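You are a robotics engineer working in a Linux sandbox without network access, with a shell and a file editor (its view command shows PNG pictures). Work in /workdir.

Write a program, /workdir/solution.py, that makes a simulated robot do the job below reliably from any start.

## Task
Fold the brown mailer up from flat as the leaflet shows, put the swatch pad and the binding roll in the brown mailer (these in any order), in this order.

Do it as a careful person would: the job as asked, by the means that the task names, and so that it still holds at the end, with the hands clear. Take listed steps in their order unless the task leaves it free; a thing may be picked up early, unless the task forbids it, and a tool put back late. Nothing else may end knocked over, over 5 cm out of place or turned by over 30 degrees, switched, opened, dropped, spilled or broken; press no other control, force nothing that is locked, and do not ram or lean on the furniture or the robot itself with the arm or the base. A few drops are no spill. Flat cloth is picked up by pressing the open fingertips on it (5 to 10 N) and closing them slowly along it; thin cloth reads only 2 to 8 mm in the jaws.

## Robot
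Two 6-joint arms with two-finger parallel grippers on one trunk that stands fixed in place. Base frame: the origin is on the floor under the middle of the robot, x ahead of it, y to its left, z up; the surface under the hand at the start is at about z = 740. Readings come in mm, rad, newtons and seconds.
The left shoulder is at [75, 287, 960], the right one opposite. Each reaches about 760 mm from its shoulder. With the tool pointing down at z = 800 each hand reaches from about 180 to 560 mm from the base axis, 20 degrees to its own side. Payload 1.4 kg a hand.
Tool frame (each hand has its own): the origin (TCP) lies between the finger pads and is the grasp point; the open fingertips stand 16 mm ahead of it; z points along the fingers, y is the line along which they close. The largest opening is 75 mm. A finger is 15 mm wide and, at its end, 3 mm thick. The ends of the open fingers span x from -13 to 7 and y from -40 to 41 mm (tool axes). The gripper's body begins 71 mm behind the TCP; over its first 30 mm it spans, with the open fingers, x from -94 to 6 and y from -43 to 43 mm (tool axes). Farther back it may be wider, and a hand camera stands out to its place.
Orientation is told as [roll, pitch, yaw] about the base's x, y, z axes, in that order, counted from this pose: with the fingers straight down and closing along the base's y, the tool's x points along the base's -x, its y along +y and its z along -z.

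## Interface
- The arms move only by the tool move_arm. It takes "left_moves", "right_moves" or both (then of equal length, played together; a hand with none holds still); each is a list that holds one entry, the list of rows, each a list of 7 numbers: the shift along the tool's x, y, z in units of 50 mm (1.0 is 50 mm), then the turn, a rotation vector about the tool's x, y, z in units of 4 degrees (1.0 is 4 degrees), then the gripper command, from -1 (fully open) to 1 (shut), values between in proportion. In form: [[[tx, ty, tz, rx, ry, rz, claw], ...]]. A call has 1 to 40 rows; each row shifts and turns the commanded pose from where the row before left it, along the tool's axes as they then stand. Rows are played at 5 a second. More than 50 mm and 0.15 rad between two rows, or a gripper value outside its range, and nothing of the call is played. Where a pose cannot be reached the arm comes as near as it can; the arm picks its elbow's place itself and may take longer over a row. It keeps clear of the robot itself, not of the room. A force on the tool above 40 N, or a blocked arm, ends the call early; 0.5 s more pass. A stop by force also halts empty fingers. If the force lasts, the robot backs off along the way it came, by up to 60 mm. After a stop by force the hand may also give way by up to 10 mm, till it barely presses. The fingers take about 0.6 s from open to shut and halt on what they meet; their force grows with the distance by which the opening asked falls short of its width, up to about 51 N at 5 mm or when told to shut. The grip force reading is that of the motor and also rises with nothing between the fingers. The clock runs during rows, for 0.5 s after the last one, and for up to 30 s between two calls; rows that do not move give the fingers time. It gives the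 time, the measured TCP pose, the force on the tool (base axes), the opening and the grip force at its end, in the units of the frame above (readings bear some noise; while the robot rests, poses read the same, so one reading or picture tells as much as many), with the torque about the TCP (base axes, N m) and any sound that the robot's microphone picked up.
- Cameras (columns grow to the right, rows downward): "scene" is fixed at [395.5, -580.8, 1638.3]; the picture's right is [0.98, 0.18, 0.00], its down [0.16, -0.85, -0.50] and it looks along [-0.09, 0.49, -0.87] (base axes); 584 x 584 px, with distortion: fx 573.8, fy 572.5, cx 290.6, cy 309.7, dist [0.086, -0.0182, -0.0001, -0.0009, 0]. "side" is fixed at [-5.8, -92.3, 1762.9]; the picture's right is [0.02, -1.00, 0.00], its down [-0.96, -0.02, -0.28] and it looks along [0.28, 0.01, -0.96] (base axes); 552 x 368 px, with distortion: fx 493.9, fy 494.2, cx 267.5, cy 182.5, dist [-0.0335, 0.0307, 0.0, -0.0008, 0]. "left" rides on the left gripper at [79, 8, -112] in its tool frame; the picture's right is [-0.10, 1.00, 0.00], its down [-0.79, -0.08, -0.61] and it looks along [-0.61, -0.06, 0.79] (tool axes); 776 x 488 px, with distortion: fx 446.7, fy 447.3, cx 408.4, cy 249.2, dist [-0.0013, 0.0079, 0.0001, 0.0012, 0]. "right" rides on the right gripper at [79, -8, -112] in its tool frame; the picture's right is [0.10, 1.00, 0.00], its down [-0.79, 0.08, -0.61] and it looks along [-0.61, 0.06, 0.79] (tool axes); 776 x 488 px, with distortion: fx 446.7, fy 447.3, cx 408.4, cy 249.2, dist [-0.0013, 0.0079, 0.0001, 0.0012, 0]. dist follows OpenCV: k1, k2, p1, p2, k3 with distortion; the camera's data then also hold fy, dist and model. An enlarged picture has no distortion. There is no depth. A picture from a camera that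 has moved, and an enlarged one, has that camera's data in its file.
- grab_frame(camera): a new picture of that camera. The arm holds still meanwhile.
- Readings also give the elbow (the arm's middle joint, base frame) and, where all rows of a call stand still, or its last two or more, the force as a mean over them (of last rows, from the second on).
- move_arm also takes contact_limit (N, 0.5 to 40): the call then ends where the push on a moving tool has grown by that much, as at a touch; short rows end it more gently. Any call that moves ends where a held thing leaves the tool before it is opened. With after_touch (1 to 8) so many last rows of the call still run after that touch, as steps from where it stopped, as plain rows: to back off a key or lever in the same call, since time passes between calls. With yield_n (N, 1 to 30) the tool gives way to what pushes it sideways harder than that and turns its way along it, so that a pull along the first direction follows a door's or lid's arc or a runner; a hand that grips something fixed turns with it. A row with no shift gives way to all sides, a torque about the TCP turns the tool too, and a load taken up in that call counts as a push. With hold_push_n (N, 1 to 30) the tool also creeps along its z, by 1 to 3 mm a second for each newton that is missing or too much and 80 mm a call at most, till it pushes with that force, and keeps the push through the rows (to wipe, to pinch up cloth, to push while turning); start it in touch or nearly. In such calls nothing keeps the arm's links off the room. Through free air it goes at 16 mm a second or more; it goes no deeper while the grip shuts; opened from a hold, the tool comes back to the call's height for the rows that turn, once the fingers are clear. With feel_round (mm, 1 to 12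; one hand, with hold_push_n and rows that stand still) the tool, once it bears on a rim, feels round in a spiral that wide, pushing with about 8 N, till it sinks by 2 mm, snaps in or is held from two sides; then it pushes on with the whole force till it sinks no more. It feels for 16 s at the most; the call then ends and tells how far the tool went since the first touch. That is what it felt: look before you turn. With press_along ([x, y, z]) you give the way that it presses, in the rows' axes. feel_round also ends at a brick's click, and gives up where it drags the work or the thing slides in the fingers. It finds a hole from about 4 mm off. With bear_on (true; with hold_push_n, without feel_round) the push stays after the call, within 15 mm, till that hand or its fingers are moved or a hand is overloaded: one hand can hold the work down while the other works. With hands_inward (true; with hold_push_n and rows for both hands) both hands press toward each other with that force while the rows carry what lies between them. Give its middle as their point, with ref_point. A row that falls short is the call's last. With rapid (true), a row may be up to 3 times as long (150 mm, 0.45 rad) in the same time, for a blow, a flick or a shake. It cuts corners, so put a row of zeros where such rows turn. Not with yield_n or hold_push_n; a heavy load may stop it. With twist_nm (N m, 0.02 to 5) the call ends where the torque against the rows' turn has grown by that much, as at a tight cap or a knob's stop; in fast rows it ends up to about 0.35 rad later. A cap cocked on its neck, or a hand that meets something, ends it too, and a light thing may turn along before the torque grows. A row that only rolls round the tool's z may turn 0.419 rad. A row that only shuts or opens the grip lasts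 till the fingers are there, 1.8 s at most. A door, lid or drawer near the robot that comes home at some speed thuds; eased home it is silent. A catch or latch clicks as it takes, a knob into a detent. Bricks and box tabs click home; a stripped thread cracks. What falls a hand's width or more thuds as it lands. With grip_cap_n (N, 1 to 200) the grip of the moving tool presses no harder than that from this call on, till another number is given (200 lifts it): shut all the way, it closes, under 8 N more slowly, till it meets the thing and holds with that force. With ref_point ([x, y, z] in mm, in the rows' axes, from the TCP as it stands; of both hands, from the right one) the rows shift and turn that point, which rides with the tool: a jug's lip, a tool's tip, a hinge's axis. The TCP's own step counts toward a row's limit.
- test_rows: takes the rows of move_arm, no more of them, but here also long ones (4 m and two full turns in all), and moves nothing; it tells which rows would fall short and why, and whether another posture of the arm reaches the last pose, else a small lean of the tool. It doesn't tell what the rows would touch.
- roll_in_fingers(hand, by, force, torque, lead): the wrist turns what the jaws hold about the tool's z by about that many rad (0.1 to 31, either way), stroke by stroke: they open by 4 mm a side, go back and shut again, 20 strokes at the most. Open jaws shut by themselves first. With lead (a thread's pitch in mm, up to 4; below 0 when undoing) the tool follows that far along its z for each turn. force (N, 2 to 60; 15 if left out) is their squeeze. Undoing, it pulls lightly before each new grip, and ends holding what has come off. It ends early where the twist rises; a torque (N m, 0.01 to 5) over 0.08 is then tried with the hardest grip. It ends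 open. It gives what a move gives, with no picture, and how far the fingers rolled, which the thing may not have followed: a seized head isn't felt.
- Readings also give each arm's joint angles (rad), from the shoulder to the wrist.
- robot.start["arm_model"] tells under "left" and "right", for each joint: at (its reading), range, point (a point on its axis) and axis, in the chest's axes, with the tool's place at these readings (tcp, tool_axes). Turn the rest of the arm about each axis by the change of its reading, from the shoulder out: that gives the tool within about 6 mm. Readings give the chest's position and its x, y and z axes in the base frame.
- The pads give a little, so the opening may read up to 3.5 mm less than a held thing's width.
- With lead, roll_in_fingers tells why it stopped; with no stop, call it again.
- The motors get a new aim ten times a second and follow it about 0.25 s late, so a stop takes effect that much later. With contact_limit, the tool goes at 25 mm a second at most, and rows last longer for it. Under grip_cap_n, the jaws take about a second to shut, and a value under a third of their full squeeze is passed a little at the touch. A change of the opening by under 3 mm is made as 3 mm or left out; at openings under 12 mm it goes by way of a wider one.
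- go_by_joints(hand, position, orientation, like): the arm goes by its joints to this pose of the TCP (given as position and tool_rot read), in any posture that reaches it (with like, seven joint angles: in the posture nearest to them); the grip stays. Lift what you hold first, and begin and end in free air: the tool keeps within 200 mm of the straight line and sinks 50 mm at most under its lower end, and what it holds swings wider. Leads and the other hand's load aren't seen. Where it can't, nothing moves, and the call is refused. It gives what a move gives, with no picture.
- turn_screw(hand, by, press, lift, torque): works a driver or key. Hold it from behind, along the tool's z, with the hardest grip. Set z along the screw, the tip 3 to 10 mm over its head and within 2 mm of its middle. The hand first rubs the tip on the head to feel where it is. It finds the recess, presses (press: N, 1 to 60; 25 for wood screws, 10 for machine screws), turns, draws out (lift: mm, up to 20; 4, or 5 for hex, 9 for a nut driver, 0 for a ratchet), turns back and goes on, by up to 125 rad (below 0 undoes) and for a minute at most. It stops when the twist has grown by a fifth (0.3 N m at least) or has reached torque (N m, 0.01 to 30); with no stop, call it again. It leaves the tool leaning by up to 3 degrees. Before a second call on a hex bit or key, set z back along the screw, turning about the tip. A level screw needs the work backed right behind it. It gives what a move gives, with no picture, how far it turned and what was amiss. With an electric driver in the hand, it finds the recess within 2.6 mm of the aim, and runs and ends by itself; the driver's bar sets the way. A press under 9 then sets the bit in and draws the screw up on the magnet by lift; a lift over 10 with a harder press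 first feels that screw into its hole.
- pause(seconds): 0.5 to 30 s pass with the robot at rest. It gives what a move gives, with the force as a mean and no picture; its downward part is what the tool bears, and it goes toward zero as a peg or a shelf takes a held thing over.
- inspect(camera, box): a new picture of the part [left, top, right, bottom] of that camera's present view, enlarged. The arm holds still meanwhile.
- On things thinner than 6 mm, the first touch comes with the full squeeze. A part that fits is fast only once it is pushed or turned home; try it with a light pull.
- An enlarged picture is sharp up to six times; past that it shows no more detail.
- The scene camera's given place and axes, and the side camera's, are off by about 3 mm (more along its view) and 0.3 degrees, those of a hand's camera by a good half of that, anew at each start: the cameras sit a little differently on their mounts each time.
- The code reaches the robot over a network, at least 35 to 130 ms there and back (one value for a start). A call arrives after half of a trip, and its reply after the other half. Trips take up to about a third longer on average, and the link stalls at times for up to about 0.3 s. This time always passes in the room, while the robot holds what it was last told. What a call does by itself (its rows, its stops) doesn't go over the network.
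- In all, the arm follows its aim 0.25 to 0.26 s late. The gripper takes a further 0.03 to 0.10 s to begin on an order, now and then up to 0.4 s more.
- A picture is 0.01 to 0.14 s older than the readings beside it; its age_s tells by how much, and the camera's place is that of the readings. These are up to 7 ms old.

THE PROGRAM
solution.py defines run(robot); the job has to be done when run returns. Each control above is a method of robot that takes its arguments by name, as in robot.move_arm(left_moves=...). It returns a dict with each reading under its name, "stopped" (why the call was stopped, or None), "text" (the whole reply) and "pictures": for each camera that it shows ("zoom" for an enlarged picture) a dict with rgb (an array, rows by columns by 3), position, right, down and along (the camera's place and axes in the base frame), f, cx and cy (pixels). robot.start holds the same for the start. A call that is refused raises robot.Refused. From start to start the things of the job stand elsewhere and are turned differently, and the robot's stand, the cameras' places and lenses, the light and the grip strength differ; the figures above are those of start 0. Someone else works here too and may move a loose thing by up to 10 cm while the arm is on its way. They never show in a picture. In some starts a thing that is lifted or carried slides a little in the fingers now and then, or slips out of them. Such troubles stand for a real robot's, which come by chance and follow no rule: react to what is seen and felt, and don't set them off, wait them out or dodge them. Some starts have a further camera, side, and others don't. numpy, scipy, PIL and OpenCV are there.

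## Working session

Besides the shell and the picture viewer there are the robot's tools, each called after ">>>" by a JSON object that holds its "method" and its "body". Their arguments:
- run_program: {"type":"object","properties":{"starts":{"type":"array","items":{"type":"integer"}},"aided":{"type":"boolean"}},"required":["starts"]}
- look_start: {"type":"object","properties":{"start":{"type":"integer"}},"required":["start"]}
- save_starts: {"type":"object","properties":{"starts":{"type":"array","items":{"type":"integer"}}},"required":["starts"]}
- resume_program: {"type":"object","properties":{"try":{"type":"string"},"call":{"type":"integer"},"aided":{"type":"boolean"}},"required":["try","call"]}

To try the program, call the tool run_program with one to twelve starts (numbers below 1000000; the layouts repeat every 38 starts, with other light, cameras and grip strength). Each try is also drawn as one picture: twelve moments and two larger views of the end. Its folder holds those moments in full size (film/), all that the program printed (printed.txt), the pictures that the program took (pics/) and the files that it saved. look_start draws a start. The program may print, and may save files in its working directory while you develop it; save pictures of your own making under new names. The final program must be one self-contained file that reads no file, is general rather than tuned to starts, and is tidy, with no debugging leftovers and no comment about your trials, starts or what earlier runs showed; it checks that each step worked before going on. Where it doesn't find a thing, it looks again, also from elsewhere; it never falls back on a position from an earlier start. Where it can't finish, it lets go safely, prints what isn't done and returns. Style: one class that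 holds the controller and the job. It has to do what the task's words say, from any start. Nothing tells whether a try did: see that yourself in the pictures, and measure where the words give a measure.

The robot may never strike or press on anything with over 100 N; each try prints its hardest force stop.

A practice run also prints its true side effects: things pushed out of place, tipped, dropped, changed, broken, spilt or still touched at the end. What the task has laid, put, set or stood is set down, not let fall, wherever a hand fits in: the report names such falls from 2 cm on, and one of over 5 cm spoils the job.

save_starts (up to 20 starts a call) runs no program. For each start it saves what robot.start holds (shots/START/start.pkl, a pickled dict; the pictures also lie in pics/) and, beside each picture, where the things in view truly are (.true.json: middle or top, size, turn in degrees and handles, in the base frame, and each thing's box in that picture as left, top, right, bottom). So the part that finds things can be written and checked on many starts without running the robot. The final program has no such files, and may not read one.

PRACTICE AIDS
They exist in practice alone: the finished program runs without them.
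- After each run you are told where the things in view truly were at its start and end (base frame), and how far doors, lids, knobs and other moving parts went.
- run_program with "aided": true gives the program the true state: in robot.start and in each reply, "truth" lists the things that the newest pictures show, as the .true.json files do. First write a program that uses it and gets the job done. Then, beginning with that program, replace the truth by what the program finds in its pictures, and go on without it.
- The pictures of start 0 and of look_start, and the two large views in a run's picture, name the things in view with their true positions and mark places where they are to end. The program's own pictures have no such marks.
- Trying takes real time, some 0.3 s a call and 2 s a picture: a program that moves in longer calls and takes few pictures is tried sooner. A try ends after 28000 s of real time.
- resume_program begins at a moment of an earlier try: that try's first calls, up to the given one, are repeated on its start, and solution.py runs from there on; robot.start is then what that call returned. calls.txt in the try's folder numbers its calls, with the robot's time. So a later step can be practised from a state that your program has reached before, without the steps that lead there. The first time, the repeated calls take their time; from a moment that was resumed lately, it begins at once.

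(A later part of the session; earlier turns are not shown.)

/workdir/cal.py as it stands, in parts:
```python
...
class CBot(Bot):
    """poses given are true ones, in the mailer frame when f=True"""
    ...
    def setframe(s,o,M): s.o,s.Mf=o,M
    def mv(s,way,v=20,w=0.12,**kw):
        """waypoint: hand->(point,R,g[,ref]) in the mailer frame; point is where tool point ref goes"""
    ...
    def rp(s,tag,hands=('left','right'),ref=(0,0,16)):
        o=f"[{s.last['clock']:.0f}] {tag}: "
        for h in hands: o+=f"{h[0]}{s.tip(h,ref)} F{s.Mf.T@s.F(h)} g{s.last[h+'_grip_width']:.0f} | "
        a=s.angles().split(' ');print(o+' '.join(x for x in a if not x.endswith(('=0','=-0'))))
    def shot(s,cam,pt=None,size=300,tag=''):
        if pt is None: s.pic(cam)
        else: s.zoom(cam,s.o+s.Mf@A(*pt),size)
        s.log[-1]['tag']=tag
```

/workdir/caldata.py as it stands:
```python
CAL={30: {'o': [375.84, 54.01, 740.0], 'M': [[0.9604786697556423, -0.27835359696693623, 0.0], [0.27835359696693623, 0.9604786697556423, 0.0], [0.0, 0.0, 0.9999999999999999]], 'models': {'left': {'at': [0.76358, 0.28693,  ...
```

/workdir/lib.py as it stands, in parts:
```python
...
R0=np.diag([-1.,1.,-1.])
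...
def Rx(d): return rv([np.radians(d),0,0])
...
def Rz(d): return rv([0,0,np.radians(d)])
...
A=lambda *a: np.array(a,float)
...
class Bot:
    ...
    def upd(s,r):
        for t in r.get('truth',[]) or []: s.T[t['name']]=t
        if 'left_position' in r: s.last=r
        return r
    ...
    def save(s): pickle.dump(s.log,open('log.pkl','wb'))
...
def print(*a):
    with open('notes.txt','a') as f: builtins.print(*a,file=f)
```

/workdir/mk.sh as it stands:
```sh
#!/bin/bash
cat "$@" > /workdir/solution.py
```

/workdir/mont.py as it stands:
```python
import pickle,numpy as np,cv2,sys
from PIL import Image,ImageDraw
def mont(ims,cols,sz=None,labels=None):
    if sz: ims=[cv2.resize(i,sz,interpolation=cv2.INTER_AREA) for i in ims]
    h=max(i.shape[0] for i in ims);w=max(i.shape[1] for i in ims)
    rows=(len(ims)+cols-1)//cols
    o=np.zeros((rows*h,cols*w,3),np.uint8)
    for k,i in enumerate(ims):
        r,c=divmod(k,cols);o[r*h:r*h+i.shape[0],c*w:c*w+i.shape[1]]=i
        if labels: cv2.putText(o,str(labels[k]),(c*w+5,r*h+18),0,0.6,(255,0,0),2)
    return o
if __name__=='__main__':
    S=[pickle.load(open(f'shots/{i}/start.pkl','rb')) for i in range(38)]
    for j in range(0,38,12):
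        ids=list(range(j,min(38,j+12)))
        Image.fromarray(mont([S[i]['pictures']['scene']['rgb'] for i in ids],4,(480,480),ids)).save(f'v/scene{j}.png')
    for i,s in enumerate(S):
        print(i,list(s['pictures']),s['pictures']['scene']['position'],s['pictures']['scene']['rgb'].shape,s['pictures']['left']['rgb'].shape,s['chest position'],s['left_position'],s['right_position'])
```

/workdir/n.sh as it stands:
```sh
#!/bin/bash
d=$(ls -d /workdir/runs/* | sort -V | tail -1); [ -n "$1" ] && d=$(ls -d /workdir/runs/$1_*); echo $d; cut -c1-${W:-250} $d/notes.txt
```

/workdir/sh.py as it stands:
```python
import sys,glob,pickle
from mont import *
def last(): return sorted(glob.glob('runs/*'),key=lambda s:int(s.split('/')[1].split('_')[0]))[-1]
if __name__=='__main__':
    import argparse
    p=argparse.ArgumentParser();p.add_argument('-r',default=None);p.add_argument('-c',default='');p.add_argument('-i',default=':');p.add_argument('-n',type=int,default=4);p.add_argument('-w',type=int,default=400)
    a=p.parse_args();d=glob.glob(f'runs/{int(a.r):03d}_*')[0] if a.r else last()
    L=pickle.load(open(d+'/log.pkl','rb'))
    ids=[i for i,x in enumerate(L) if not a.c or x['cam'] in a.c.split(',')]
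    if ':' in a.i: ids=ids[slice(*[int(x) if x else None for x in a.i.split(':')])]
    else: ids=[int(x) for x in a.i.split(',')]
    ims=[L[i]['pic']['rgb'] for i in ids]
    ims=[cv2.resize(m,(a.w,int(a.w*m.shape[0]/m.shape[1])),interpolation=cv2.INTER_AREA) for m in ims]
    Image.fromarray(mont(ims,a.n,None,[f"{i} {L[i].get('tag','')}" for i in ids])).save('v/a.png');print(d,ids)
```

```bash
cd /workdir; ./n.sh; python3 sh.py -n 4 -w 400
```

```text
/workdir/runs/008_start30
[4] z6: r[ -0.5 -60.7   6.4] F[-3.5 -1.8  0.2] g0 | M[376, 54, 741] y-74 t0
[5] z3: r[ -0.3 -60.5   3.1] F[-1.5 -0.5 -0.3] g0 | M[376, 54, 741] y-74 t0
[6] z0: r[ -0.4 -60.7   1.4] F[1.  1.1 4. ] g0 | M[376, 54, 741] y-74 t0
[6] z-3: r[ -0.6 -60.    0.9] F[-2.9 -1.3  6. ] g0 | M[376, 54, 741] y-74 t0
[7] z-6: r[ -0.7 -60.1   0.5] F[-0.7 -1.3  8.4] g0 | M[376, 54, 741] y-74 t0
[10] z4: l[ -0.1 235.9   3.9] F[1.  0.8 1. ] g0 | M[376, 54, 741] y-74 t0
[11] z2: l[ -0.5 235.8   2. ] F[-0.   0.9 -0.1] g0 | M[376, 54, 741] y-74 t0
[12] z0: l[ -0.3 236.3  -0.4] F[-1.4 -0.5  0.3] g0 | M[376, 54, 741] y-74 t0
[13] z-1: l[ -0.1 236.4  -0.7] F[-0.9  0.6  3.3] g0 | M[376, 54, 741] y-74 t0
[14] v230 z-1: l[ -0.5 232.3  -0.5] F[2.  4.7 4.2] g0 | M[376, 54, 741] y-74 t0
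[15] v226 z-1: l[ -0.5 229.2  -0.6] F[2.5 6.6 6.5] g0 | M[376, 54, 741] y-74 t0
[16] v222 z-1: l[ -0.4 227.4  -0.9] F[ 1.7  8.5 11.2] g0 | M[376, 54, 741] y-74 t0
[17] v220 z1: l[ -0.6 225.8  -0.5] F[0.3 6.3 4.1] g0 | M[376, 54, 741] y-74 t0
[18] v219 z4: l[ -0.2 225.8   0.5] F[-0.   3.5 -1.1] g0 | M[376, 54, 741] y-74 t0
[19] v218 z8: l[  0.5 220.3   6.6] F[ 0.8 -0.7 -1.1] g0 | M[376, 54, 741] y-74 t0
[20] v210 z15: l[  0.2 212.   13.8] F[ 1.8 -0.2 -1.3] g0 | M[376, 54, 741] y-74 t0
[22] v200 z20: l[  0.3 201.4  18.7] F[-0.2 -0.2 -0.7] g0 | M[376, 54, 741] y-74 t0
[24] v180 z30: l[ -0.4 181.   30.4] F[-0.8  0.9  0.4] g0 | M[376, 54, 741] y-74 t0
[26] v150 z35: l[ -0.7 149.6  35.7] F[ 0.2  0.7 -0.2] g0 | M[376, 54, 741] y-74 t0
[27] v200 z50: l[ -0.9 200.   49.5] F[ 0.2 -0.5 -1.6] g0 | M[376, 54, 741] y-74 t0
[30] v130 z45: l[ -0.8 131.   45.4] F[-2.1  0.1  0.6] g0 | M[376, 54, 741] y-74 t0
[32] v200 z60: l[  0.6 199.9  59.1] F[-1.2  0.3 -0.5] g0 | M[376, 54, 741] y-74 t0
[34] v110 z45: l[ -0.9 109.9  46.5] F[-0.8 -0.1  0.5] g0 | M[376, 54, 741] y-74 t0
[37] v200 z60: l[  0.1 200.8  58.7] F[-0.3 -0.  -0.4] g0 | M[376, 54, 741] y-74 t0
[40] v90 z45: l[-0.7 91.4 46.5] F[-1.4  1.2  0. ] g0 | M[376, 54, 741] y-74 t0
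[44] v200 z60: l[  0.5 201.1  60.2] F[-0.1 -0.2 -1.6] g0 | M[376, 54, 741] y-74 t0
[47] v70 z40: l[-1.  71.7 39.2] F[-0.1  0.1  1.1] g0 | M[376, 54, 741] y-74 t0
[50] v200 z60: l[ -1.1 200.9  59.7] F[-0.1  0.  -0.4] g0 | M[376, 54, 741] y-74 t0
[56] wait: l[ -0.8 200.8  59.8] F[ 0.   0.1 -1.3] g0 | M[376, 54, 741] y-74 t0
runs/008_start30 [0, 1, 2, 3, 4, 5, 6, 7]
```

View /workdir/v/a.png

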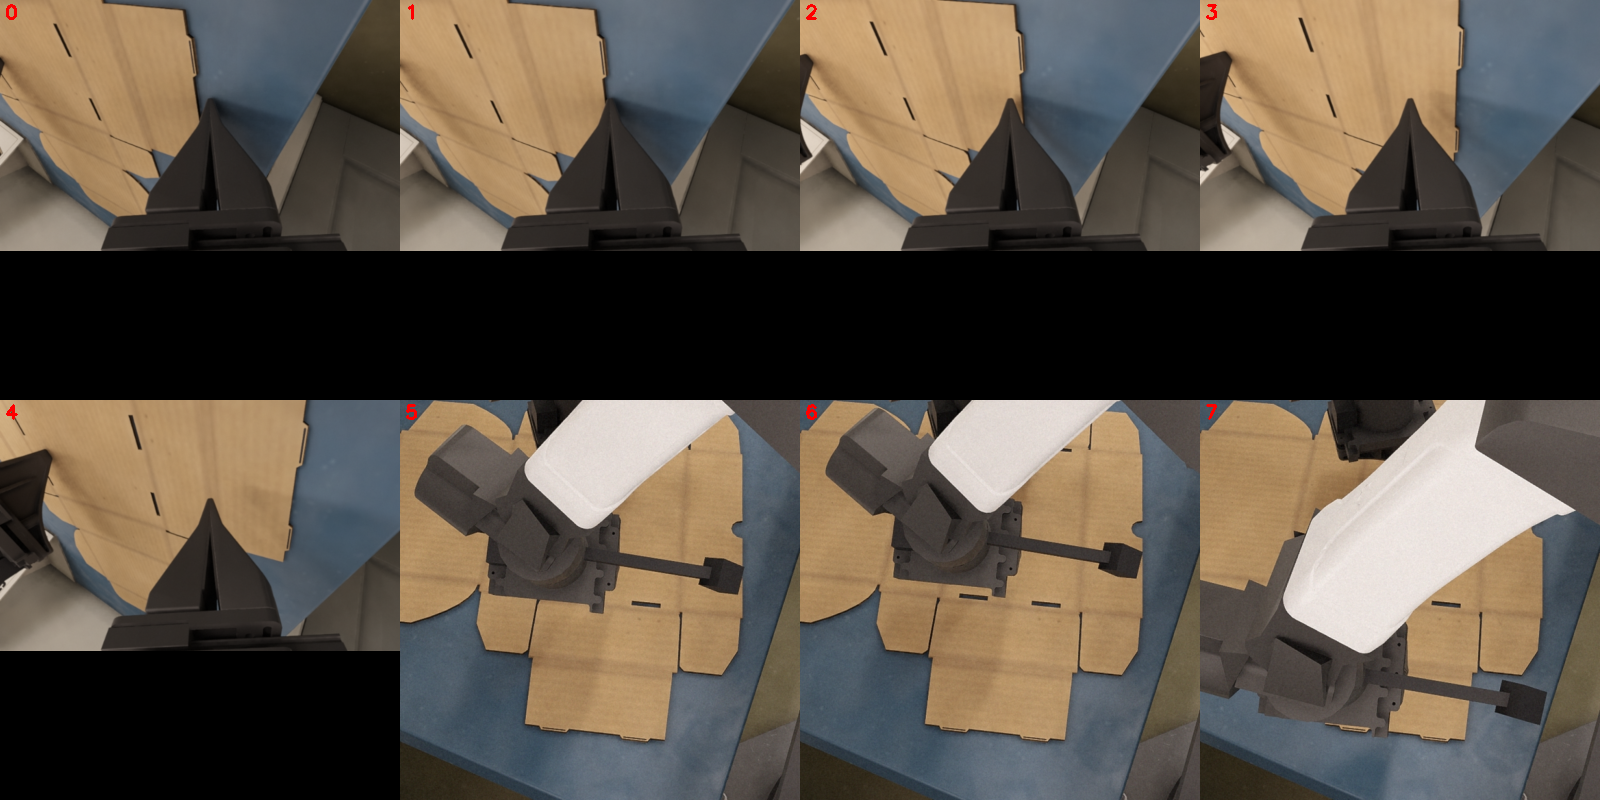

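```bash
cd /workdir; cat > e.py <<'E'
def run(robot):
    c=CAL[30];b=CBot(robot,{h:c[h] for h in('left','right')},c['models']);b.setframe(A(*c['o']),np.array(c['M']))
    b.mv([{'right':((0,-60,150),Rz(20)@R0,0),'left':((0,250,150),R0,0)},{'right':((0,-60,15),None,0)},{'right':((0,-60,-10),None,0),'v':5}],v=35)
    for tilt,g in [(20,40),(45,40),(60,40),(70,40),(60,0)]:
        R=Rx(-tilt)@R0;ref=(0,g/2+1,16);print('tilt',tilt,g)
        b.mv([{'left':((0,240,40),R,g,ref)},{'left':((0,236,10),R,g,ref)},{'left':((0,236,-1.5),R,g,ref),'v':4}]);b.rp('down',['left'],ref)
        for v,z in [(226,-1.5),(220,-1.5),(214,-1),(212,3),(210,8),(205,15)]:
            b.mv({'left':((0,v,z),None,g,ref)},v=3);b.rp(f'v{v} z{z}',['left'],ref)
            if v in(220,205): b.shot('left',tag=f'{tilt} {v}')
        b.mv([{'left':((0,245,20),R,g,ref)}])
    b.save()
E
./mk.sh lib.py vis.py cal.py caldata.py e.py
```

```text
(no output)
```

>>> {"method": "run_program", "body": {"starts": [30], "aided": true}}

```text
start 30: the program ran to its end; ended at 57 s after 51 calls; force stops 0; side effects: mailer is still touched; picture: runs/009_start30/film.png
truly, at the start (base frame, mm): brown mailer middle [376.0, 54.0, 741.0], turned -74.0 degrees; swatch pad middle [343.0, -251.0, 752.0], turned 157.0 degrees; brown mailer inside top [379.0, 55.0, 743.0], turned -74.0 degrees; binding roll middle [516.0, -200.0, 756.0], turned 172.0 degrees; brown mailer front wall middle [287.0, 28.0, 741.0], turned to 0.0 degrees (shut 90.0, open 0.0); brown mailer right front ear middle [323.0, -95.0, 741.0], turned to -0.0 degrees (shut 90.0, open 0.0); brown mailer right inner wall middle [430.0, -135.0, 741.0], turned to 0.0 degrees (shut 90.0, open 0.0); brown mailer right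 wall top middle [422.0, -104.0, 741.0], turned to 0.0 degrees (shut 90.0, open 0.0); brown mailer left front ear middle [252.0, 152.0, 741.0], turned to -0.0 degrees (shut 90.0, open 0.0); brown mailer right outer wall middle [413.0, -73.0, 741.0], turned to 0.0 degrees (shut 90.0, open 0.0); brown mailer left outer wall middle [339.0, 181.0, 741.0], turned to 0.0 degrees (shut 90.0, open 0.0); brown mailer left wall top middle [330.0, 212.0, 741.0], turned to 0.0 degrees (shut 90.0, open 0.0); brown mailer left inner wall middle [321.0, 243.0, 741.0], turned to 0.0 degrees (shut 90.0, open 0.0); brown mailer back wall middle [465.0, 80.0, 741.0], turned to -0.0 degrees (shut 90.0, open 0.0); tray middle [389.0, -435.0, 767.0], turned -90.0 degrees; brown mailer right back ear middle [500.0, -44.0, 741.0], turned to 0.0 degrees (shut 90.0, open 0.0)
truly, at the end (base frame, mm): brown mailer middle [378.0, 41.0, 741.0], turned -74.0 degrees; swatch pad middle [343.0, -251.0, 752.0], turned 157.0 degrees; brown mailer inside top [382.0, 42.0, 743.0], turned -74.0 degrees; binding roll middle [516.0, -200.0, 756.0], turned 172.0 degrees; brown mailer left inner wall middle [323.0, 230.0, 744.0], turned to 1.1 degrees (shut 90.0, open 0.0); brown mailer right outer wall middle [416.0, -86.0, 742.0], turned to 0.1 degrees (shut 90.0, open 0.0); brown mailer left wall top middle [332.0, 199.0, 742.0], turned to 1.0 degrees (shut 90.0, open 0.0); brown mailer front wall middle [289.0, 15.0, 742.0], turned to 0.1 degrees (shut 90.0, open 0.0); brown mailer right wall top middle [425.0, -117.0, 742.0], turned to -0.0 degrees (shut 90.0, open 0.0); brown mailer back wall middle [468.0, 67.0, 741.0], turned to 0.0 degrees (shut 90.0, open 0.0); brown mailer right front ear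 middle [327.0, -108.0, 742.0], turned to 0.0 degrees (shut 90.0, open 0.0); brown mailer right back ear middle [503.0, -56.0, 742.0], turned to 0.0 degrees (shut 90.0, open 0.0); brown mailer left outer wall middle [341.0, 168.0, 742.0], turned to 0.9 degrees (shut 90.0, open 0.0); brown mailer right inner wall middle [434.0, -148.0, 742.0], turned to -0.0 degrees (shut 90.0, open 0.0); brown mailer left back ear middle [430.0, 190.0, 742.0], turned to 0.0 degrees (shut 90.0, open 0.0); brown mailer left front ear middle [254.0, 138.0, 742.0], turned to -0.0 degrees (shut 90.0, open 0.0)
truly, parts that move: brown mailer front wall turns from 90 (shut) to 0 (open) degrees: 0 at the start, 0 to 0.1 on the way, 0.1 at the end; brown mailer right front ear turns from 90 (shut) to 0 (open) degrees: -0 at the start, -0 to -0 on the way, 0 at the end; brown mailer right inner wall turns from 90 (shut) to 0 (open) degrees: 0 at the start, 0 to 0 on the way, -0 at the end; brown mailer right wall top turns from 90 (shut) to 0 (open) degrees: 0 at the start, 0 to 0 on the way, -0 at the end; brown mailer left front ear turns from 90 (shut) to 0 (open) degrees: -0 at the start, -0 to -0 on the way, -0 at the end; brown mailer right outer wall turns from 90 (shut) to 0 (open) degrees: 0 at the start, 0 to 0.1 on the way, 0.1 at the end; brown mailer left outer wall turns from 90 (shut) to 0 (open) degrees: 0 at the start, 0 to 8.4 on the way, 0.9 at the end; brown mailer left wall top turns from 90 (shut) to 0 (open) degrees: 0 at the start, 0 to 5.3 on the way, 1 at the end
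```

```bash
cd /workdir; ./n.sh; python3 sh.py -n 4 -w 400
```

```text
/workdir/runs/009_start30
tilt 20 40
[7] down: l[ -0.6 236.4  -0.7] F[-1.1  1.9  6.4] g40 | M[376, 54, 741] y-74 t0
[8] v226 z-1.5: l[ -1.  235.   -0.7] F[2.5 5.2 8.3] g40 | M[376, 54, 741] y-74 t0
[10] v220 z-1.5: l[ -1.1 234.4  -1.3] F[ 1.3  8.8 15.1] g40 | M[376, 54, 741] y-74 t0
[11] v214 z-1: l[ -1.2 233.6  -1.3] F[ 2.5 11.1 18.6] g41 | M[376, 54, 741] y-74 t0
[12] v212 z3: l[ -2.5 223.7   1. ] F[-0.6  4.3  0. ] g40 | M[376, 54, 741] y-74 t0
[13] v210 z8: l[ -2.2 223.1   5.1] F[-0.2  5.9 -0.5] g40 | M[376, 54, 741] y-74 t0 LI=1 LT=1 LO=1
[14] v205 z15: l[ -1.1 206.9  14.3] F[ 1.9  0.3 -1.5] g40 | M[376, 54, 741] y-74 t0 LI=1 LT=1
tilt 45 40
[18] down: l[ -0.3 235.8  -0.3] F[-0.9  1.3  3.4] g40 | M[376, 54, 741] y-74 t0 LI=1 LT=1
[19] v226 z-1.5: l[ -0.  228.5  -0.4] F[ 2.1 11.8 11.4] g40 | M[376, 54, 741] y-74 t0 LI=1 LT=1
[20] v220 z-1.5: l[ -0.2 221.8  -0.5] F[1.1 4.6 6.4] g40 | M[376, 54, 741] y-74 t0 LI=1 LT=1 LO=2
[22] v214 z-1: l[ -0.7 215.1  -0.3] F[0.4 3.1 4.8] g40 | M[376, 54, 741] y-74 t0 LI=2 LT=2 LO=4
[22] v212 z3: l[ -0.7 214.    1. ] F[ 1.2  2.4 -1.7] g40 | M[376, 54, 741] y-74 t0 LI=2 LT=2 LO=4
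[24] v210 z8: l[ -0.4 211.5   5.4] F[ 1.   2.3 -2. ] g40 | M[376, 54, 741] y-74 t0 LI=3 LT=3 LO=6
[25] v205 z15: l[ -0.5 207.9  12.4] F[ 0.7  3.4 -1.7] g40 | M[376, 54, 741] y-74 t0 LI=5 LT=5 LO=8
tilt 60 40
[28] down: l[ -1.1 237.   -0.1] F[-1.4  0.6  3.3] g40 | M[376, 54, 741] y-74 t0 LI=1 LT=1
[30] v226 z-1.5: l[ -1.1 226.4  -0.2] F[1.6 4.  4.3] g40 | M[376, 54, 741] y-74 t0 LI=1 LT=1
[31] v220 z-1.5: l[ -2.5 220.3  -0.3] F[0.3 6.6 4.1] g40 | M[377, 49, 741] y-74 t0 LI=1
[32] v214 z-1: l[ -1.9 215.2  -0.2] F[0.6 9.6 4. ] g40 | M[377, 44, 741] y-73 t0
[33] v212 z3: l[ -2.2 214.8   0.2] F[0.2 7.3 1.9] g40 | M[378, 43, 741] y-73 t0
[34] v210 z8: l[ -0.5 214.    3.5] F[ 1.3  6.7 -2.1] g40 | M[378, 43, 741] y-73 t0
[35] v205 z15: l[ -0.4 212.4   6.6] F[ 0.3  8.7 -1.8] g40 | M[378, 42, 741] y-74 t0 LI=2 LT=2
tilt 70 40
[38] down: l[ -0.3 236.   -0.4] F[-0.   0.6  3. ] g40 | M[378, 42, 741] y-74 t0 LI=1 LT=1 LO=1
[40] v226 z-1.5: l[ -1.5 225.9  -0.4] F[ 0.1  0.8 -1.7] g40 | M[378, 42, 741] y-74 t0 LI=1 LT=1 LO=1
[41] v220 z-1.5: l[ -1.2 219.9  -0.3] F[1.1 2.9 1.4] g40 | M[378, 42, 741] y-74 t0 LI=1 LT=1 LO=1
[42] v214 z-1: l[ -1.  213.9  -0.1] F[1.5 2.8 1.5] g40 | M[378, 42, 741] y-74 t0 LI=1 LT=1 LO=1
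[43] v212 z3: l[ -0.1 211.9   1.8] F[ 1.   2.7 -2.4] g40 | M[378, 42, 741] y-74 t0 LI=1 LT=1 LO=2
[44] v210 z8: l[ -0.1 210.7   5.8] F[-1.   0.1 -1. ] g40 | M[378, 42, 741] y-74 t0 LI=1 LT=1 LO=4
[46] v205 z15: l[ -0.2 205.9  11.7] F[ 0.7  1.4 -2.6] g40 | M[378, 42, 741] y-74 t0 LI=2 LT=3 LO=6
tilt 60 0
[49] down: l[  0.  236.6  -1.5] F[-0.6  0.6  2. ] g0 | M[378, 42, 741] y-74 t0 LI=1 LT=1
[50] v226 z-1.5: l[ -0.8 226.3  -1.3] F[0.2 1.6 1. ] g0 | M[378, 42, 741] y-74 t0 LI=1 LT=1
[52] v220 z-1.5: l[ -0.8 220.2  -1.2] F[0.7 5.7 2.4] g0 | M[378, 42, 741] y-74 t0 LI=1 LT=1
[53] v214 z-1: l[ -1.1 215.6  -1.2] F[0.2 4.3 1. ] g0 | M[378, 42, 741] y-74 t0 LI=1 LT=1
[54] v212 z3: l[ -0.2 215.2  -1.2] F[0.1 5.8 0.2] g0 | M[378, 42, 741] y-74 t0 LI=1 LT=1
[55] v210 z8: l[  1.1 214.6   1.6] F[ 0.3  5.4 -0.8] g0 | M[378, 42, 741] y-74 t0 LI=1 LT=1
[56] v205 z15: l[  0.5 212.5   6.8] F[ 1.1  8.4 -0.2] g0 | M[378, 41, 741] y-74 t0 LI=3 LT=3 LO=1
runs/009_start30 [0, 1, 2, 3, 4, 5, 6, 7, 8, 9]
```

View /workdir/v/a.png

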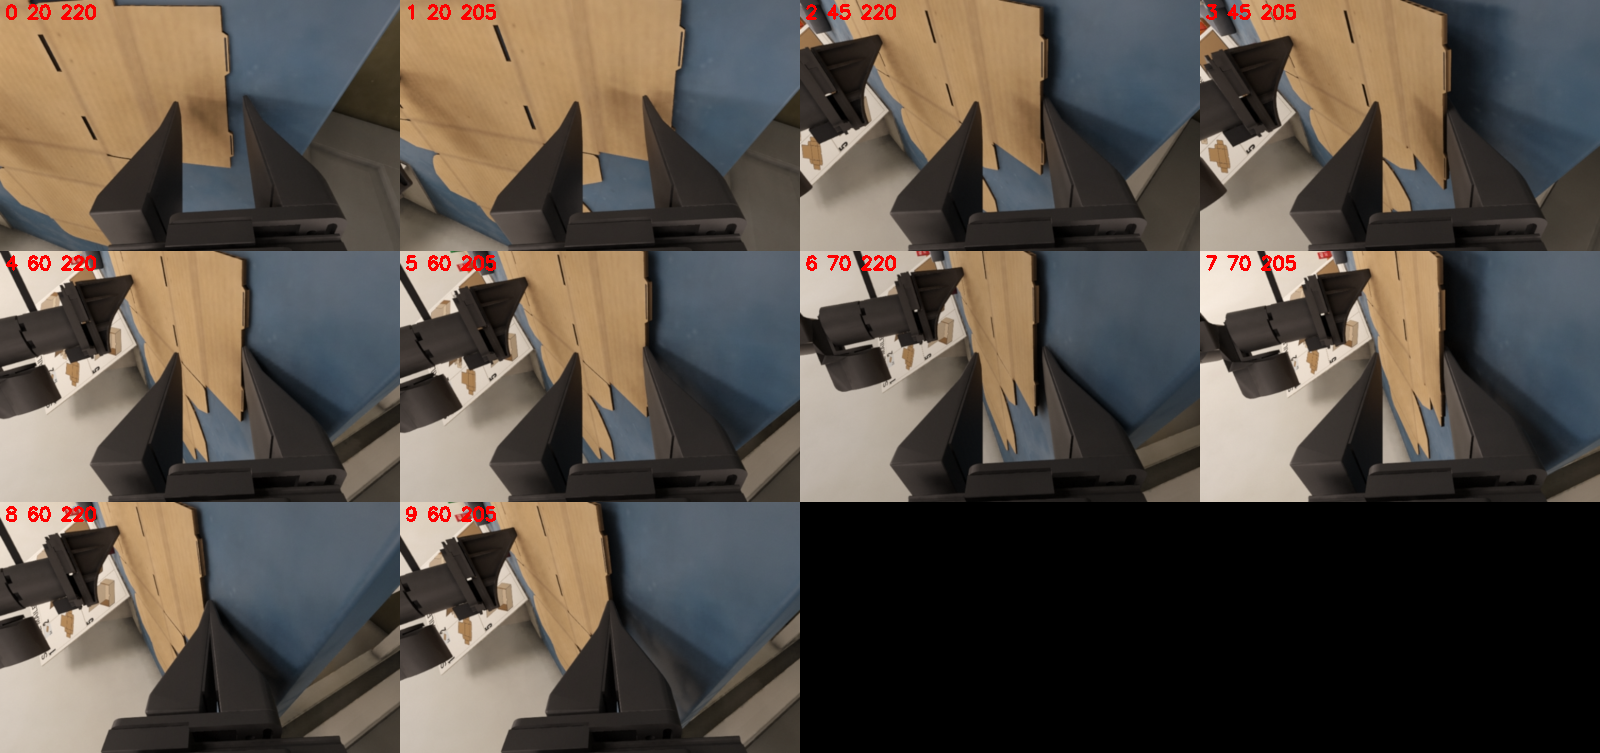

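```bash
cd /workdir; cat > e.py <<'E'
def run(robot):
    c=CAL[30];b=CBot(robot,{h:c[h] for h in('left','right')},c['models']);b.setframe(A(*c['o']),np.array(c['M']))
    b.mv([{'right':((0,-60,150),Rz(20)@R0,0),'left':((0,250,150),R0,0)},{'right':((0,-60,15),None,0)},{'right':((0,-60,-14),None,0),'v':5}],v=35)
    tilt,g=45,75
    R=Rx(-tilt)@R0;ref=(0,g/2+1,16)
    b.mv([{'left':((0,240,40),R,g,ref)},{'left':((0,234,10),R,g,ref)},{'left':((0,232,-1.5),R,g,ref),'v':4}]);b.rp('down',['left'],ref)
    for v,z in [(226,-1.5),(220,-1.5),(214,-1),(205,2),(195,5)]:
        b.mv({'left':((0,v,z),None,g,ref)},v=3);b.rp(f'v{v} z{z}',['left'],ref)
    g=0;ref=(0,1,16)
    b.mv({'left':((0,225,8),Rx(-55)@R0,40,(0,21,16))},v=3);b.mv({'left':((0,228,8),Rx(-55)@R0,0,ref),'n':5},v=3);b.rp('cl',['left'],ref)
    b.mv([{'left':((0,240,30),R,75,(0,38.5,16))}])
    b.mv([{'left':((0,232,-1),R,75,(0,38.5,16)),'v':5}]);g=75;ref=(0,38.5,16)
    for v,z in [(210,-1),(190,5),(170,10)]:
        b.mv({'left':((0,v,z),None,g,ref)},v=3);b.rp(f'v{v} z{z}',['left'],ref)
    b.shot('scene',(0,130,40),350)
    for a in [45,70,90,110,130]:
        v,z=103+50*np.cos(np.radians(a))+5*np.sin(np.radians(a)),50*np.sin(np.radians(a))
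        b.mv({'left':((0,v,z),Rx(-70)@R0,g,ref)},v=5);b.rp(f'a{a}',['left'],ref);b.shot('scene',(0,130,40),350,tag=a)
        b.mv({'left':((0,170,10),Rx(-60)@R0,g,ref)},v=10);b.rp(f'rel',['left'],ref)
    b.mv({'left':((0,260,30),Rx(-60)@R0,g,ref)},v=10);b.rp(f'rel',['left'],ref)
    b.upd(robot.pause(seconds=10));b.rp('wait',['left'])
    b.shot('scene',(0,130,40),350)
    b.save()
E
./mk.sh lib.py vis.py cal.py caldata.py e.py
```

```text
(no output)
```

>>> {"method": "run_program", "body": {"starts": [30], "aided": true}}

```text
start 30: the program ran to its end; ended at 73 s after 33 calls; force stops 1, the hardest at 40 N; side effects: mailer is still touched; picture: runs/010_start30/film.png
truly, at the start (base frame, mm): brown mailer middle [376.0, 54.0, 741.0], turned -74.0 degrees; swatch pad middle [343.0, -251.0, 752.0], turned 157.0 degrees; brown mailer inside top [379.0, 55.0, 743.0], turned -74.0 degrees; binding roll middle [516.0, -200.0, 756.0], turned 172.0 degrees; brown mailer front wall middle [287.0, 28.0, 741.0], turned to 0.0 degrees (shut 90.0, open 0.0); brown mailer right front ear middle [323.0, -95.0, 741.0], turned to -0.0 degrees (shut 90.0, open 0.0); brown mailer right inner wall middle [430.0, -135.0, 741.0], turned to 0.0 degrees (shut 90.0, open 0.0); brown mailer right wall top middle [422.0, -104.0, 741.0], turned to 0.0 degrees (shut 90.0, open 0.0); brown mailer left front ear middle [252.0, 152.0, 741.0], turned to -0.0 degrees (shut 90.0, open 0.0); brown mailer right outer wall middle [413.0, -73.0, 741.0], turned to 0.0 degrees (shut 90.0, open 0.0); brown mailer left outer wall middle [339.0, 181.0, 741.0], turned to 0.0 degrees (shut 90.0, open 0.0); brown mailer left wall top middle [330.0, 212.0, 741.0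], turned to 0.0 degrees (shut 90.0, open 0.0); brown mailer left inner wall middle [321.0, 243.0, 741.0], turned to 0.0 degrees (shut 90.0, open 0.0); brown mailer back wall middle [465.0, 80.0, 741.0], turned to -0.0 degrees (shut 90.0, open 0.0); tray middle [389.0, -435.0, 767.0], turned -90.0 degrees; brown mailer right back ear middle [500.0, -44.0, 741.0], turned to 0.0 degrees (shut 90.0, open 0.0)
truly, at the end (base frame, mm): brown mailer middle [383.0, 25.0, 741.0], turned -73.0 degrees; swatch pad middle [343.0, -251.0, 752.0], turned 157.0 degrees; brown mailer inside top [386.0, 26.0, 743.0], turned -73.0 degrees; binding roll middle [516.0, -200.0, 756.0], turned 172.0 degrees; brown mailer right outer wall middle [422.0, -102.0, 741.0], turned to 0.0 degrees (shut 90.0, open 0.0); brown mailer front wall middle [294.0, -3.0, 742.0], turned to 0.2 degrees (shut 90.0, open 0.0); brown mailer back wall middle [472.0, 52.0, 741.0], turned to 0.0 degrees (shut 90.0, open 0.0); brown mailer left inner wall middle [324.0, 212.0, 743.0], turned to 0.6 degrees (shut 90.0, open 0.0); brown mailer right wall top middle [431.0, -133.0, 742.0], turned to -0.0 degrees (shut 90.0, open 0.0); brown mailer right front ear middle [333.0, -125.0, 742.0], turned to 0.0 degrees (shut 90.0, open 0.0); brown mailer right back ear middle [508.0, -71.0, 742.0], turned to 0.0 degrees (shut 90.0, open 0.0); brown mailer left wall top middle [334.0, 182.0, 742.0], turned to 0.7 degrees (shut 90.0, open 0.0); brown mailer right inner wall middle [441.0, -163.0, 742.0], turned to 0.0 degrees (shut 90.0, open 0.0); brown mailer left outer wall middle [343.0, 151.0, 742.0], turned to 0.7 degrees (shut 90.0, open 0.0); brown mailer left back ear middle [432.0, 174.0, 742.0], turned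 to 0.0 degrees (shut 90.0, open 0.0); brown mailer left front ear middle [257.0, 120.0, 742.0], turned to -0.0 degrees (shut 90.0, open 0.0)
truly, parts that move: brown mailer front wall turns from 90 (shut) to 0 (open) degrees: 0 at the start, 0 to 0.2 on the way, 0.2 at the end; brown mailer right front ear turns from 90 (shut) to 0 (open) degrees: -0 at the start, -0 to -0 on the way, 0 at the end; brown mailer right inner wall turns from 90 (shut) to 0 (open) degrees: 0 at the start, 0 to 0 on the way, 0 at the end; brown mailer right wall top turns from 90 (shut) to 0 (open) degrees: 0 at the start, 0 to 0 on the way, -0 at the end; brown mailer left front ear turns from 90 (shut) to 0 (open) degrees: -0 at the start, -0 to -0 on the way, -0 at the end; brown mailer right outer wall turns from 90 (shut) to 0 (open) degrees: 0 at the start, 0 to 0.9 on the way, 0 at the end; brown mailer left outer wall turns from 90 (shut) to 0 (open) degrees: 0 at the start, 0 to 0.7 on the way, 0.7 at the end; brown mailer left wall top turns from 90 (shut) to 0 (open) degrees: 0 at the start, 0 to 0.7 on the way, 0.7 at the end
```

```bash
cd /workdir; ./n.sh; python3 sh.py -n 4 -w 400
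```

```text
/workdir/runs/010_start30
[8] down: l[ -0.4 232.8   0.2] F[-0.3  1.1  0.2] g75 | M[376, 54, 741] y-74 t0
[9] v226 z-1.5: l[ -0.2 229.   -0.4] F[1.2 7.8 9.6] g75 | M[376, 54, 741] y-74 t0
[10] v220 z-1.5: l[ -1.2 224.9  -0.5] F[0.6 7.5 9.3] g75 | M[376, 54, 741] y-74 t0
[11] v214 z-1: l[ -6.2 218.4  -0.2] F[-0.1  8.   9.8] g75 | M[377, 48, 741] y-73 t0
[12] v205 z2: l[ -5.6 213.8   0.1] F[-0.1 10.   7. ] g75 | M[377, 44, 741] y-73 t0
[14] v195 z5: l[ -6.4 209.7   0.2] F[ 2.2 13.5  7.9] g75 | M[378, 41, 741] y-73 t0 RO=1
[20] cl: l[  0.1 226.8   9.1] F[-0.6 -1.2  0.8] g0 | M[379, 39, 741] y-73 t0 LI=1 RO=1 LT=1
[25] v210 z-1: l[ -0.3 213.7  -0.5] F[1.2 6.4 8. ] g74 | M[379, 39, 741] y-73 t0 LI=1 LT=1 RO=1
[27] v190 z5: l[ -1.2 207.6  -0.1] F[ 0.3 16.  14.6] g75 | M[379, 39, 741] y-73 t0 LI=1 LT=1 RO=1
STOPPED stopped in row 7 (left hand): the force on the tool passed its limit at 40 N (the readings are from after the stop); the commanded pose is now the measured one
[29] v170 z10: l[ -0.8 206.2  -0.5] F[1.2 1.6 3.8] g74 | M[379, 35, 741] y-73 t0 RO=1
[33] a45: l[ -1.4 139.8  36. ] F[0.2 1.5 1. ] g75 | M[383, 24, 741] y-73 t0 LT=1 LI=1 LO=1
[34] rel: l[ -0.3 166.6  10.6] F[ 0.4 -1.  -0.2] g75 | M[383, 24, 741] y-73 t0 LI=1 LT=1 LO=1
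[38] a70: l[ -0.7 123.6  47.7] F[0.4 1.2 1.1] g75 | M[383, 24, 741] y-73 t0 LT=1 LO=1 LI=1
[40] rel: l[ -0.5 166.4  12.3] F[ 0.8  1.4 -2. ] g75 | M[383, 24, 741] y-73 t0 LI=1 LT=1 LO=1
[43] a90: l[ -1.  106.3  51.3] F[-0.8 -0.8 -0.6] g75 | M[383, 24, 741] y-73 t0 LO=1 LT=1 LI=1
[46] rel: l[ -2.5 166.3  12.2] F[-1.2 -0.5 -0.3] g75 | M[383, 25, 741] y-73 t0 LI=1 LT=1 LO=1
[50] a110: l[-0.7 88.6 48.6] F[-0.8  0.   1.4] g75 | M[383, 25, 741] y-73 t0 LO=1 LT=1 LI=1
[52] rel: l[ -0.4 166.1  11.8] F[-1.2 -1.7  1.7] g75 | M[383, 25, 741] y-73 t0 LI=1 LT=1 LO=1
[57] a130: l[-1.3 70.9 40.7] F[0.3 0.4 0.6] g75 | M[383, 25, 741] y-73 t0 LO=1 LT=1 LI=1
[60] rel: l[ -1.6 166.2  11.3] F[-1.  -0.   1.5] g75 | M[383, 25, 741] y-73 t0 LI=1 LT=1 LO=1
[63] rel: l[  0.6 255.9  29.6] F[-0.3 -1.6  1.2] g75 | M[383, 25, 741] y-73 t0 LI=1 LT=1 LO=1
[73] wait: l[  0.8 237.5  63.3] F[ 0.2 -0.6  0.4] g75 | M[383, 25, 741] y-73 t0 LI=1 LT=1 LO=1
runs/010_start30 [0, 1, 2, 3, 4, 5, 6]
```

View /workdir/v/a.png

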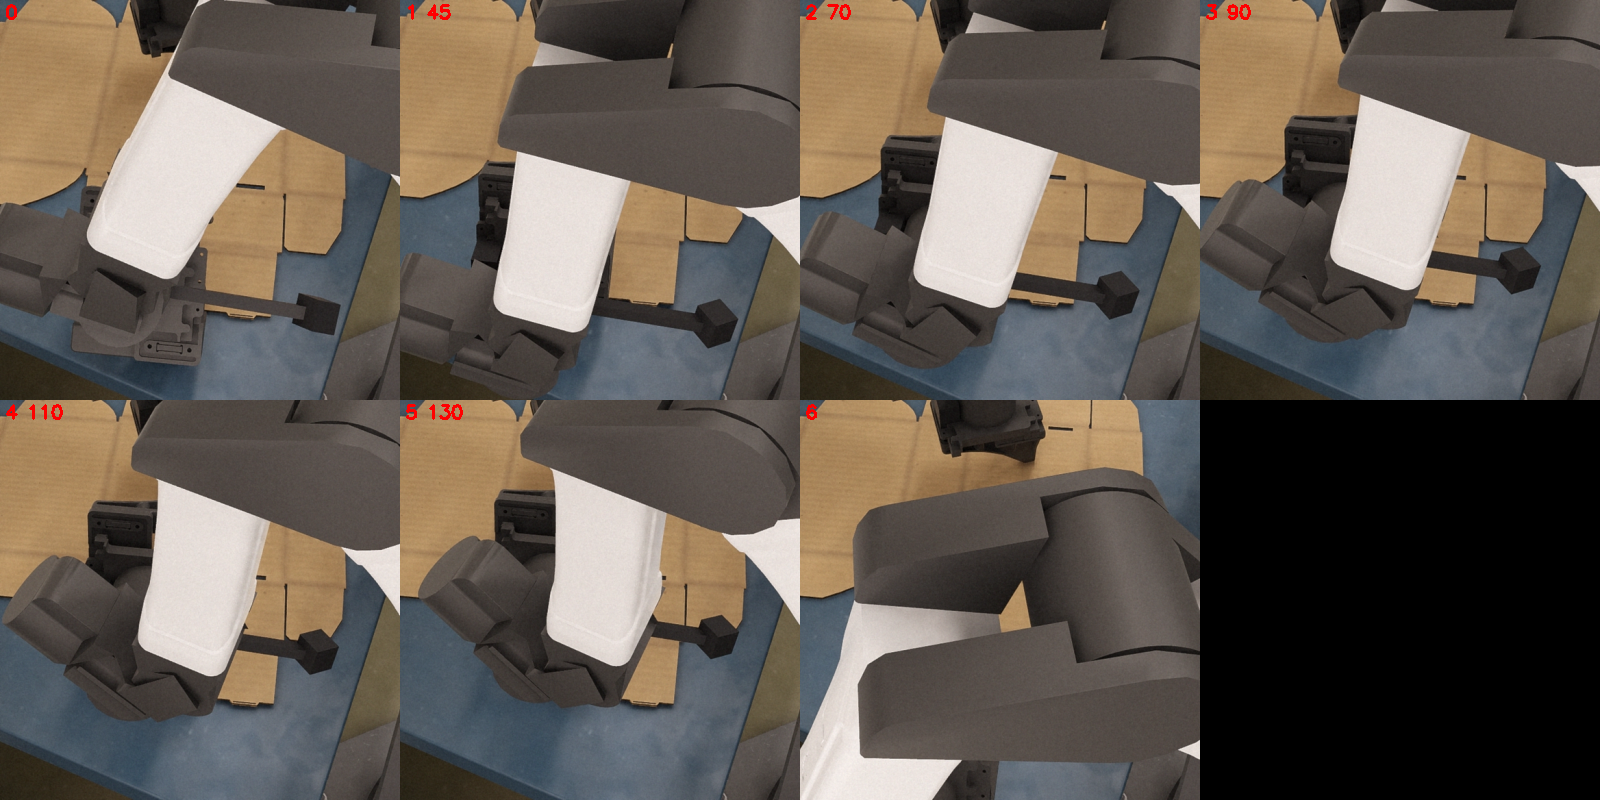

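```bash
cd /workdir; sed -i 's/{t\[.now.\]:.0f}/{round(t["now"],1)+0:g}/' lib.py; sed -i "s/o.append(f\"{SH.get(t\['name'\],t\['name'\])}={round(t\[\"now\"\],1)+0:g}\")/o.append(SH.get(t['name'],t['name'])+'=%g'%(0 if abs(t['now'])<.35 else round(t['now'],1)))/" lib.py; grep -n "'now'" lib.py
cat > e.py <<'E'
def run(robot):
    c=CAL[30];b=CBot(robot,{h:c[h] for h in('left','right')},c['models']);b.setframe(A(*c['o']),np.array(c['M']))
    b.mv([{'right':((0,-60,150),Rz(20)@R0,0),'left':((0,250,150),R0,0)},{'right':((0,-60,15),None,0)},{'right':((0,-60,-18),None,0),'v':5}],v=35)
    g=60;ref=(0,g/2,16)
    for tilt in (10,30):
        R=Rx(-tilt)@R0;print('tilt',tilt)
        b.mv([{'left':((0,232,30),R,g,ref)},{'left':((0,228,8),R,g,ref)},{'left':((0,227.5,-1.5),R,g,ref),'v':3}]);b.rp('down',['left'],ref)
        for v,z in [(218,-1),(218,2),(217.5,6),(217,12),(216,20),(214,30)]:
            b.mv({'left':((0,v,z),None,g,ref)},v=2);b.rp(f'v{v} z{z}',['left'],ref)
        b.shot('left')
        b.mv([{'left':((0,245,30),R,g,ref)}]);b.rp('rel',['left'],ref)
    R=Rx(-60)@R0;g=75;ref=(0,38.5,16)
    b.mv([{'left':((0,240,20),R,g,ref)},{'left':((0,232,-0.5),R,g,ref),'v':4}])
    for v,z in [(215,0),(190,5),(170,10)]:
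        b.mv({'left':((0,v,z),None,g,ref)},v=3);b.rp(f'v{v} z{z}',['left'],ref)
    for a in [45,70,90,110,130]:
        v,z=103+50*np.cos(np.radians(a))+5*np.sin(np.radians(a)),50*np.sin(np.radians(a))
        b.mv({'left':((0,v,z),Rx(-70)@R0,g,ref)},v=5);b.rp(f'a{a}',['left'],ref);b.shot('left',tag=a)
        b.mv({'left':((0,170,10),Rx(-60)@R0,g,ref)},v=10);b.rp(f'rel',['left'],ref)
    b.mv({'left':((0,240,20),Rx(-60)@R0,g,ref)},v=10);b.rp(f'rel',['left'],ref)
    b.upd(robot.pause(seconds=10));b.rp('wait',['left'])
    b.shot('left')
    b.save()
E
./mk.sh lib.py vis.py cal.py caldata.py e.py
```

```text
72:            elif 'now' in t: o.append(SH.get(t['name'],t['name'])+'=%g'%(0 if abs(t['now'])<.35 else round(t['now'],1)))
```

>>> {"method": "run_program", "body": {"starts": [30], "aided": true}}

```text
start 30: the program ran to its end; ended at 82 s after 41 calls; force stops 1, the hardest at 40 N; side effects: mailer is still touched; picture: runs/011_start30/film.png
truly, at the start (base frame, mm): brown mailer middle [376.0, 54.0, 741.0], turned -74.0 degrees; swatch pad middle [343.0, -251.0, 752.0], turned 157.0 degrees; brown mailer inside top [379.0, 55.0, 743.0], turned -74.0 degrees; binding roll middle [516.0, -200.0, 756.0], turned 172.0 degrees; brown mailer front wall middle [287.0, 28.0, 741.0], turned to 0.0 degrees (shut 90.0, open 0.0); brown mailer right front ear middle [323.0, -95.0, 741.0], turned to -0.0 degrees (shut 90.0, open 0.0); brown mailer right inner wall middle [430.0, -135.0, 741.0], turned to 0.0 degrees (shut 90.0, open 0.0); brown mailer right wall top middle [422.0, -104.0, 741.0], turned to 0.0 degrees (shut 90.0, open 0.0); brown mailer left front ear middle [252.0, 152.0, 741.0], turned to -0.0 degrees (shut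 90.0, open 0.0); brown mailer right outer wall middle [413.0, -73.0, 741.0], turned to 0.0 degrees (shut 90.0, open 0.0); brown mailer left outer wall middle [339.0, 181.0, 741.0], turned to 0.0 degrees (shut 90.0, open 0.0); brown mailer left wall top middle [330.0, 212.0, 741.0], turned to 0.0 degrees (shut 90.0, open 0.0); brown mailer left inner wall middle [321.0, 243.0, 741.0], turned to 0.0 degrees (shut 90.0, open 0.0); brown mailer back wall middle [465.0, 80.0, 741.0], turned to -0.0 degrees (shut 90.0, open 0.0); tray middle [389.0, -435.0, 767.0], turned -90.0 degrees; brown mailer right back ear middle [500.0, -44.0, 741.0], turned to 0.0 degrees (shut 90.0, open 0.0)
truly, at the end (base frame, mm): brown mailer middle [384.0, 21.0, 741.0], turned -73.0 degrees; swatch pad middle [343.0, -251.0, 752.0], turned 157.0 degrees; brown mailer inside top [388.0, 23.0, 743.0], turned -73.0 degrees; binding roll middle [516.0, -201.0, 756.0], turned 173.0 degrees; brown mailer left inner wall middle [325.0, 209.0, 742.0], turned to 0.0 degrees (shut 90.0, open 0.0); brown mailer right outer wall middle [423.0, -105.0, 742.0], turned to 0.0 degrees (shut 90.0, open 0.0); brown mailer front wall middle [295.0, -6.0, 742.0], turned to 0.2 degrees (shut 90.0, open 0.0); brown mailer back wall middle [473.0, 49.0, 741.0], turned to 0.0 degrees (shut 90.0, open 0.0); brown mailer left wall top middle [334.0, 179.0, 742.0], turned to -0.0 degrees (shut 90.0, open 0.0); brown mailer right front ear middle [335.0, -129.0, 742.0], turned to 0.1 degrees (shut 90.0, open 0.0); brown mailer right wall top middle [433.0, -136.0, 742.0], turned to -0.0 degrees (shut 90.0, open 0.0); brown mailer right back ear middle [510.0, -74.0, 742.0], turned to 0.2 degrees (shut 90.0, open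 0.0); brown mailer left outer wall middle [344.0, 148.0, 742.0], turned to 0.0 degrees (shut 90.0, open 0.0); brown mailer right inner wall middle [442.0, -166.0, 742.0], turned to -0.0 degrees (shut 90.0, open 0.0); brown mailer left back ear middle [433.0, 171.0, 742.0], turned to 0.0 degrees (shut 90.0, open 0.0); brown mailer left front ear middle [258.0, 117.0, 742.0], turned to -0.0 degrees (shut 90.0, open 0.0)
truly, parts that move: brown mailer front wall turns from 90 (shut) to 0 (open) degrees: 0 at the start, 0 to 0.2 on the way, 0.2 at the end; brown mailer right front ear turns from 90 (shut) to 0 (open) degrees: -0 at the start, -0 to 0.1 on the way, 0.1 at the end; brown mailer right inner wall turns from 90 (shut) to 0 (open) degrees: 0 at the start, 0 to 0 on the way, -0 at the end; brown mailer right wall top turns from 90 (shut) to 0 (open) degrees: 0 at the start, 0 to 0 on the way, -0 at the end; brown mailer left front ear turns from 90 (shut) to 0 (open) degrees: -0 at the start, -0 to -0 on the way, -0 at the end; brown mailer right outer wall turns from 90 (shut) to 0 (open) degrees: 0 at the start, 0 to 0.2 on the way, 0 at the end; brown mailer left outer wall turns from 90 (shut) to 0 (open) degrees: 0 at the start, 0 to 6 on the way, 0 at the end; brown mailer left wall top turns from 90 (shut) to 0 (open) degrees: 0 at the start, 0 to 3.4 on the way, -0 at the end
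```

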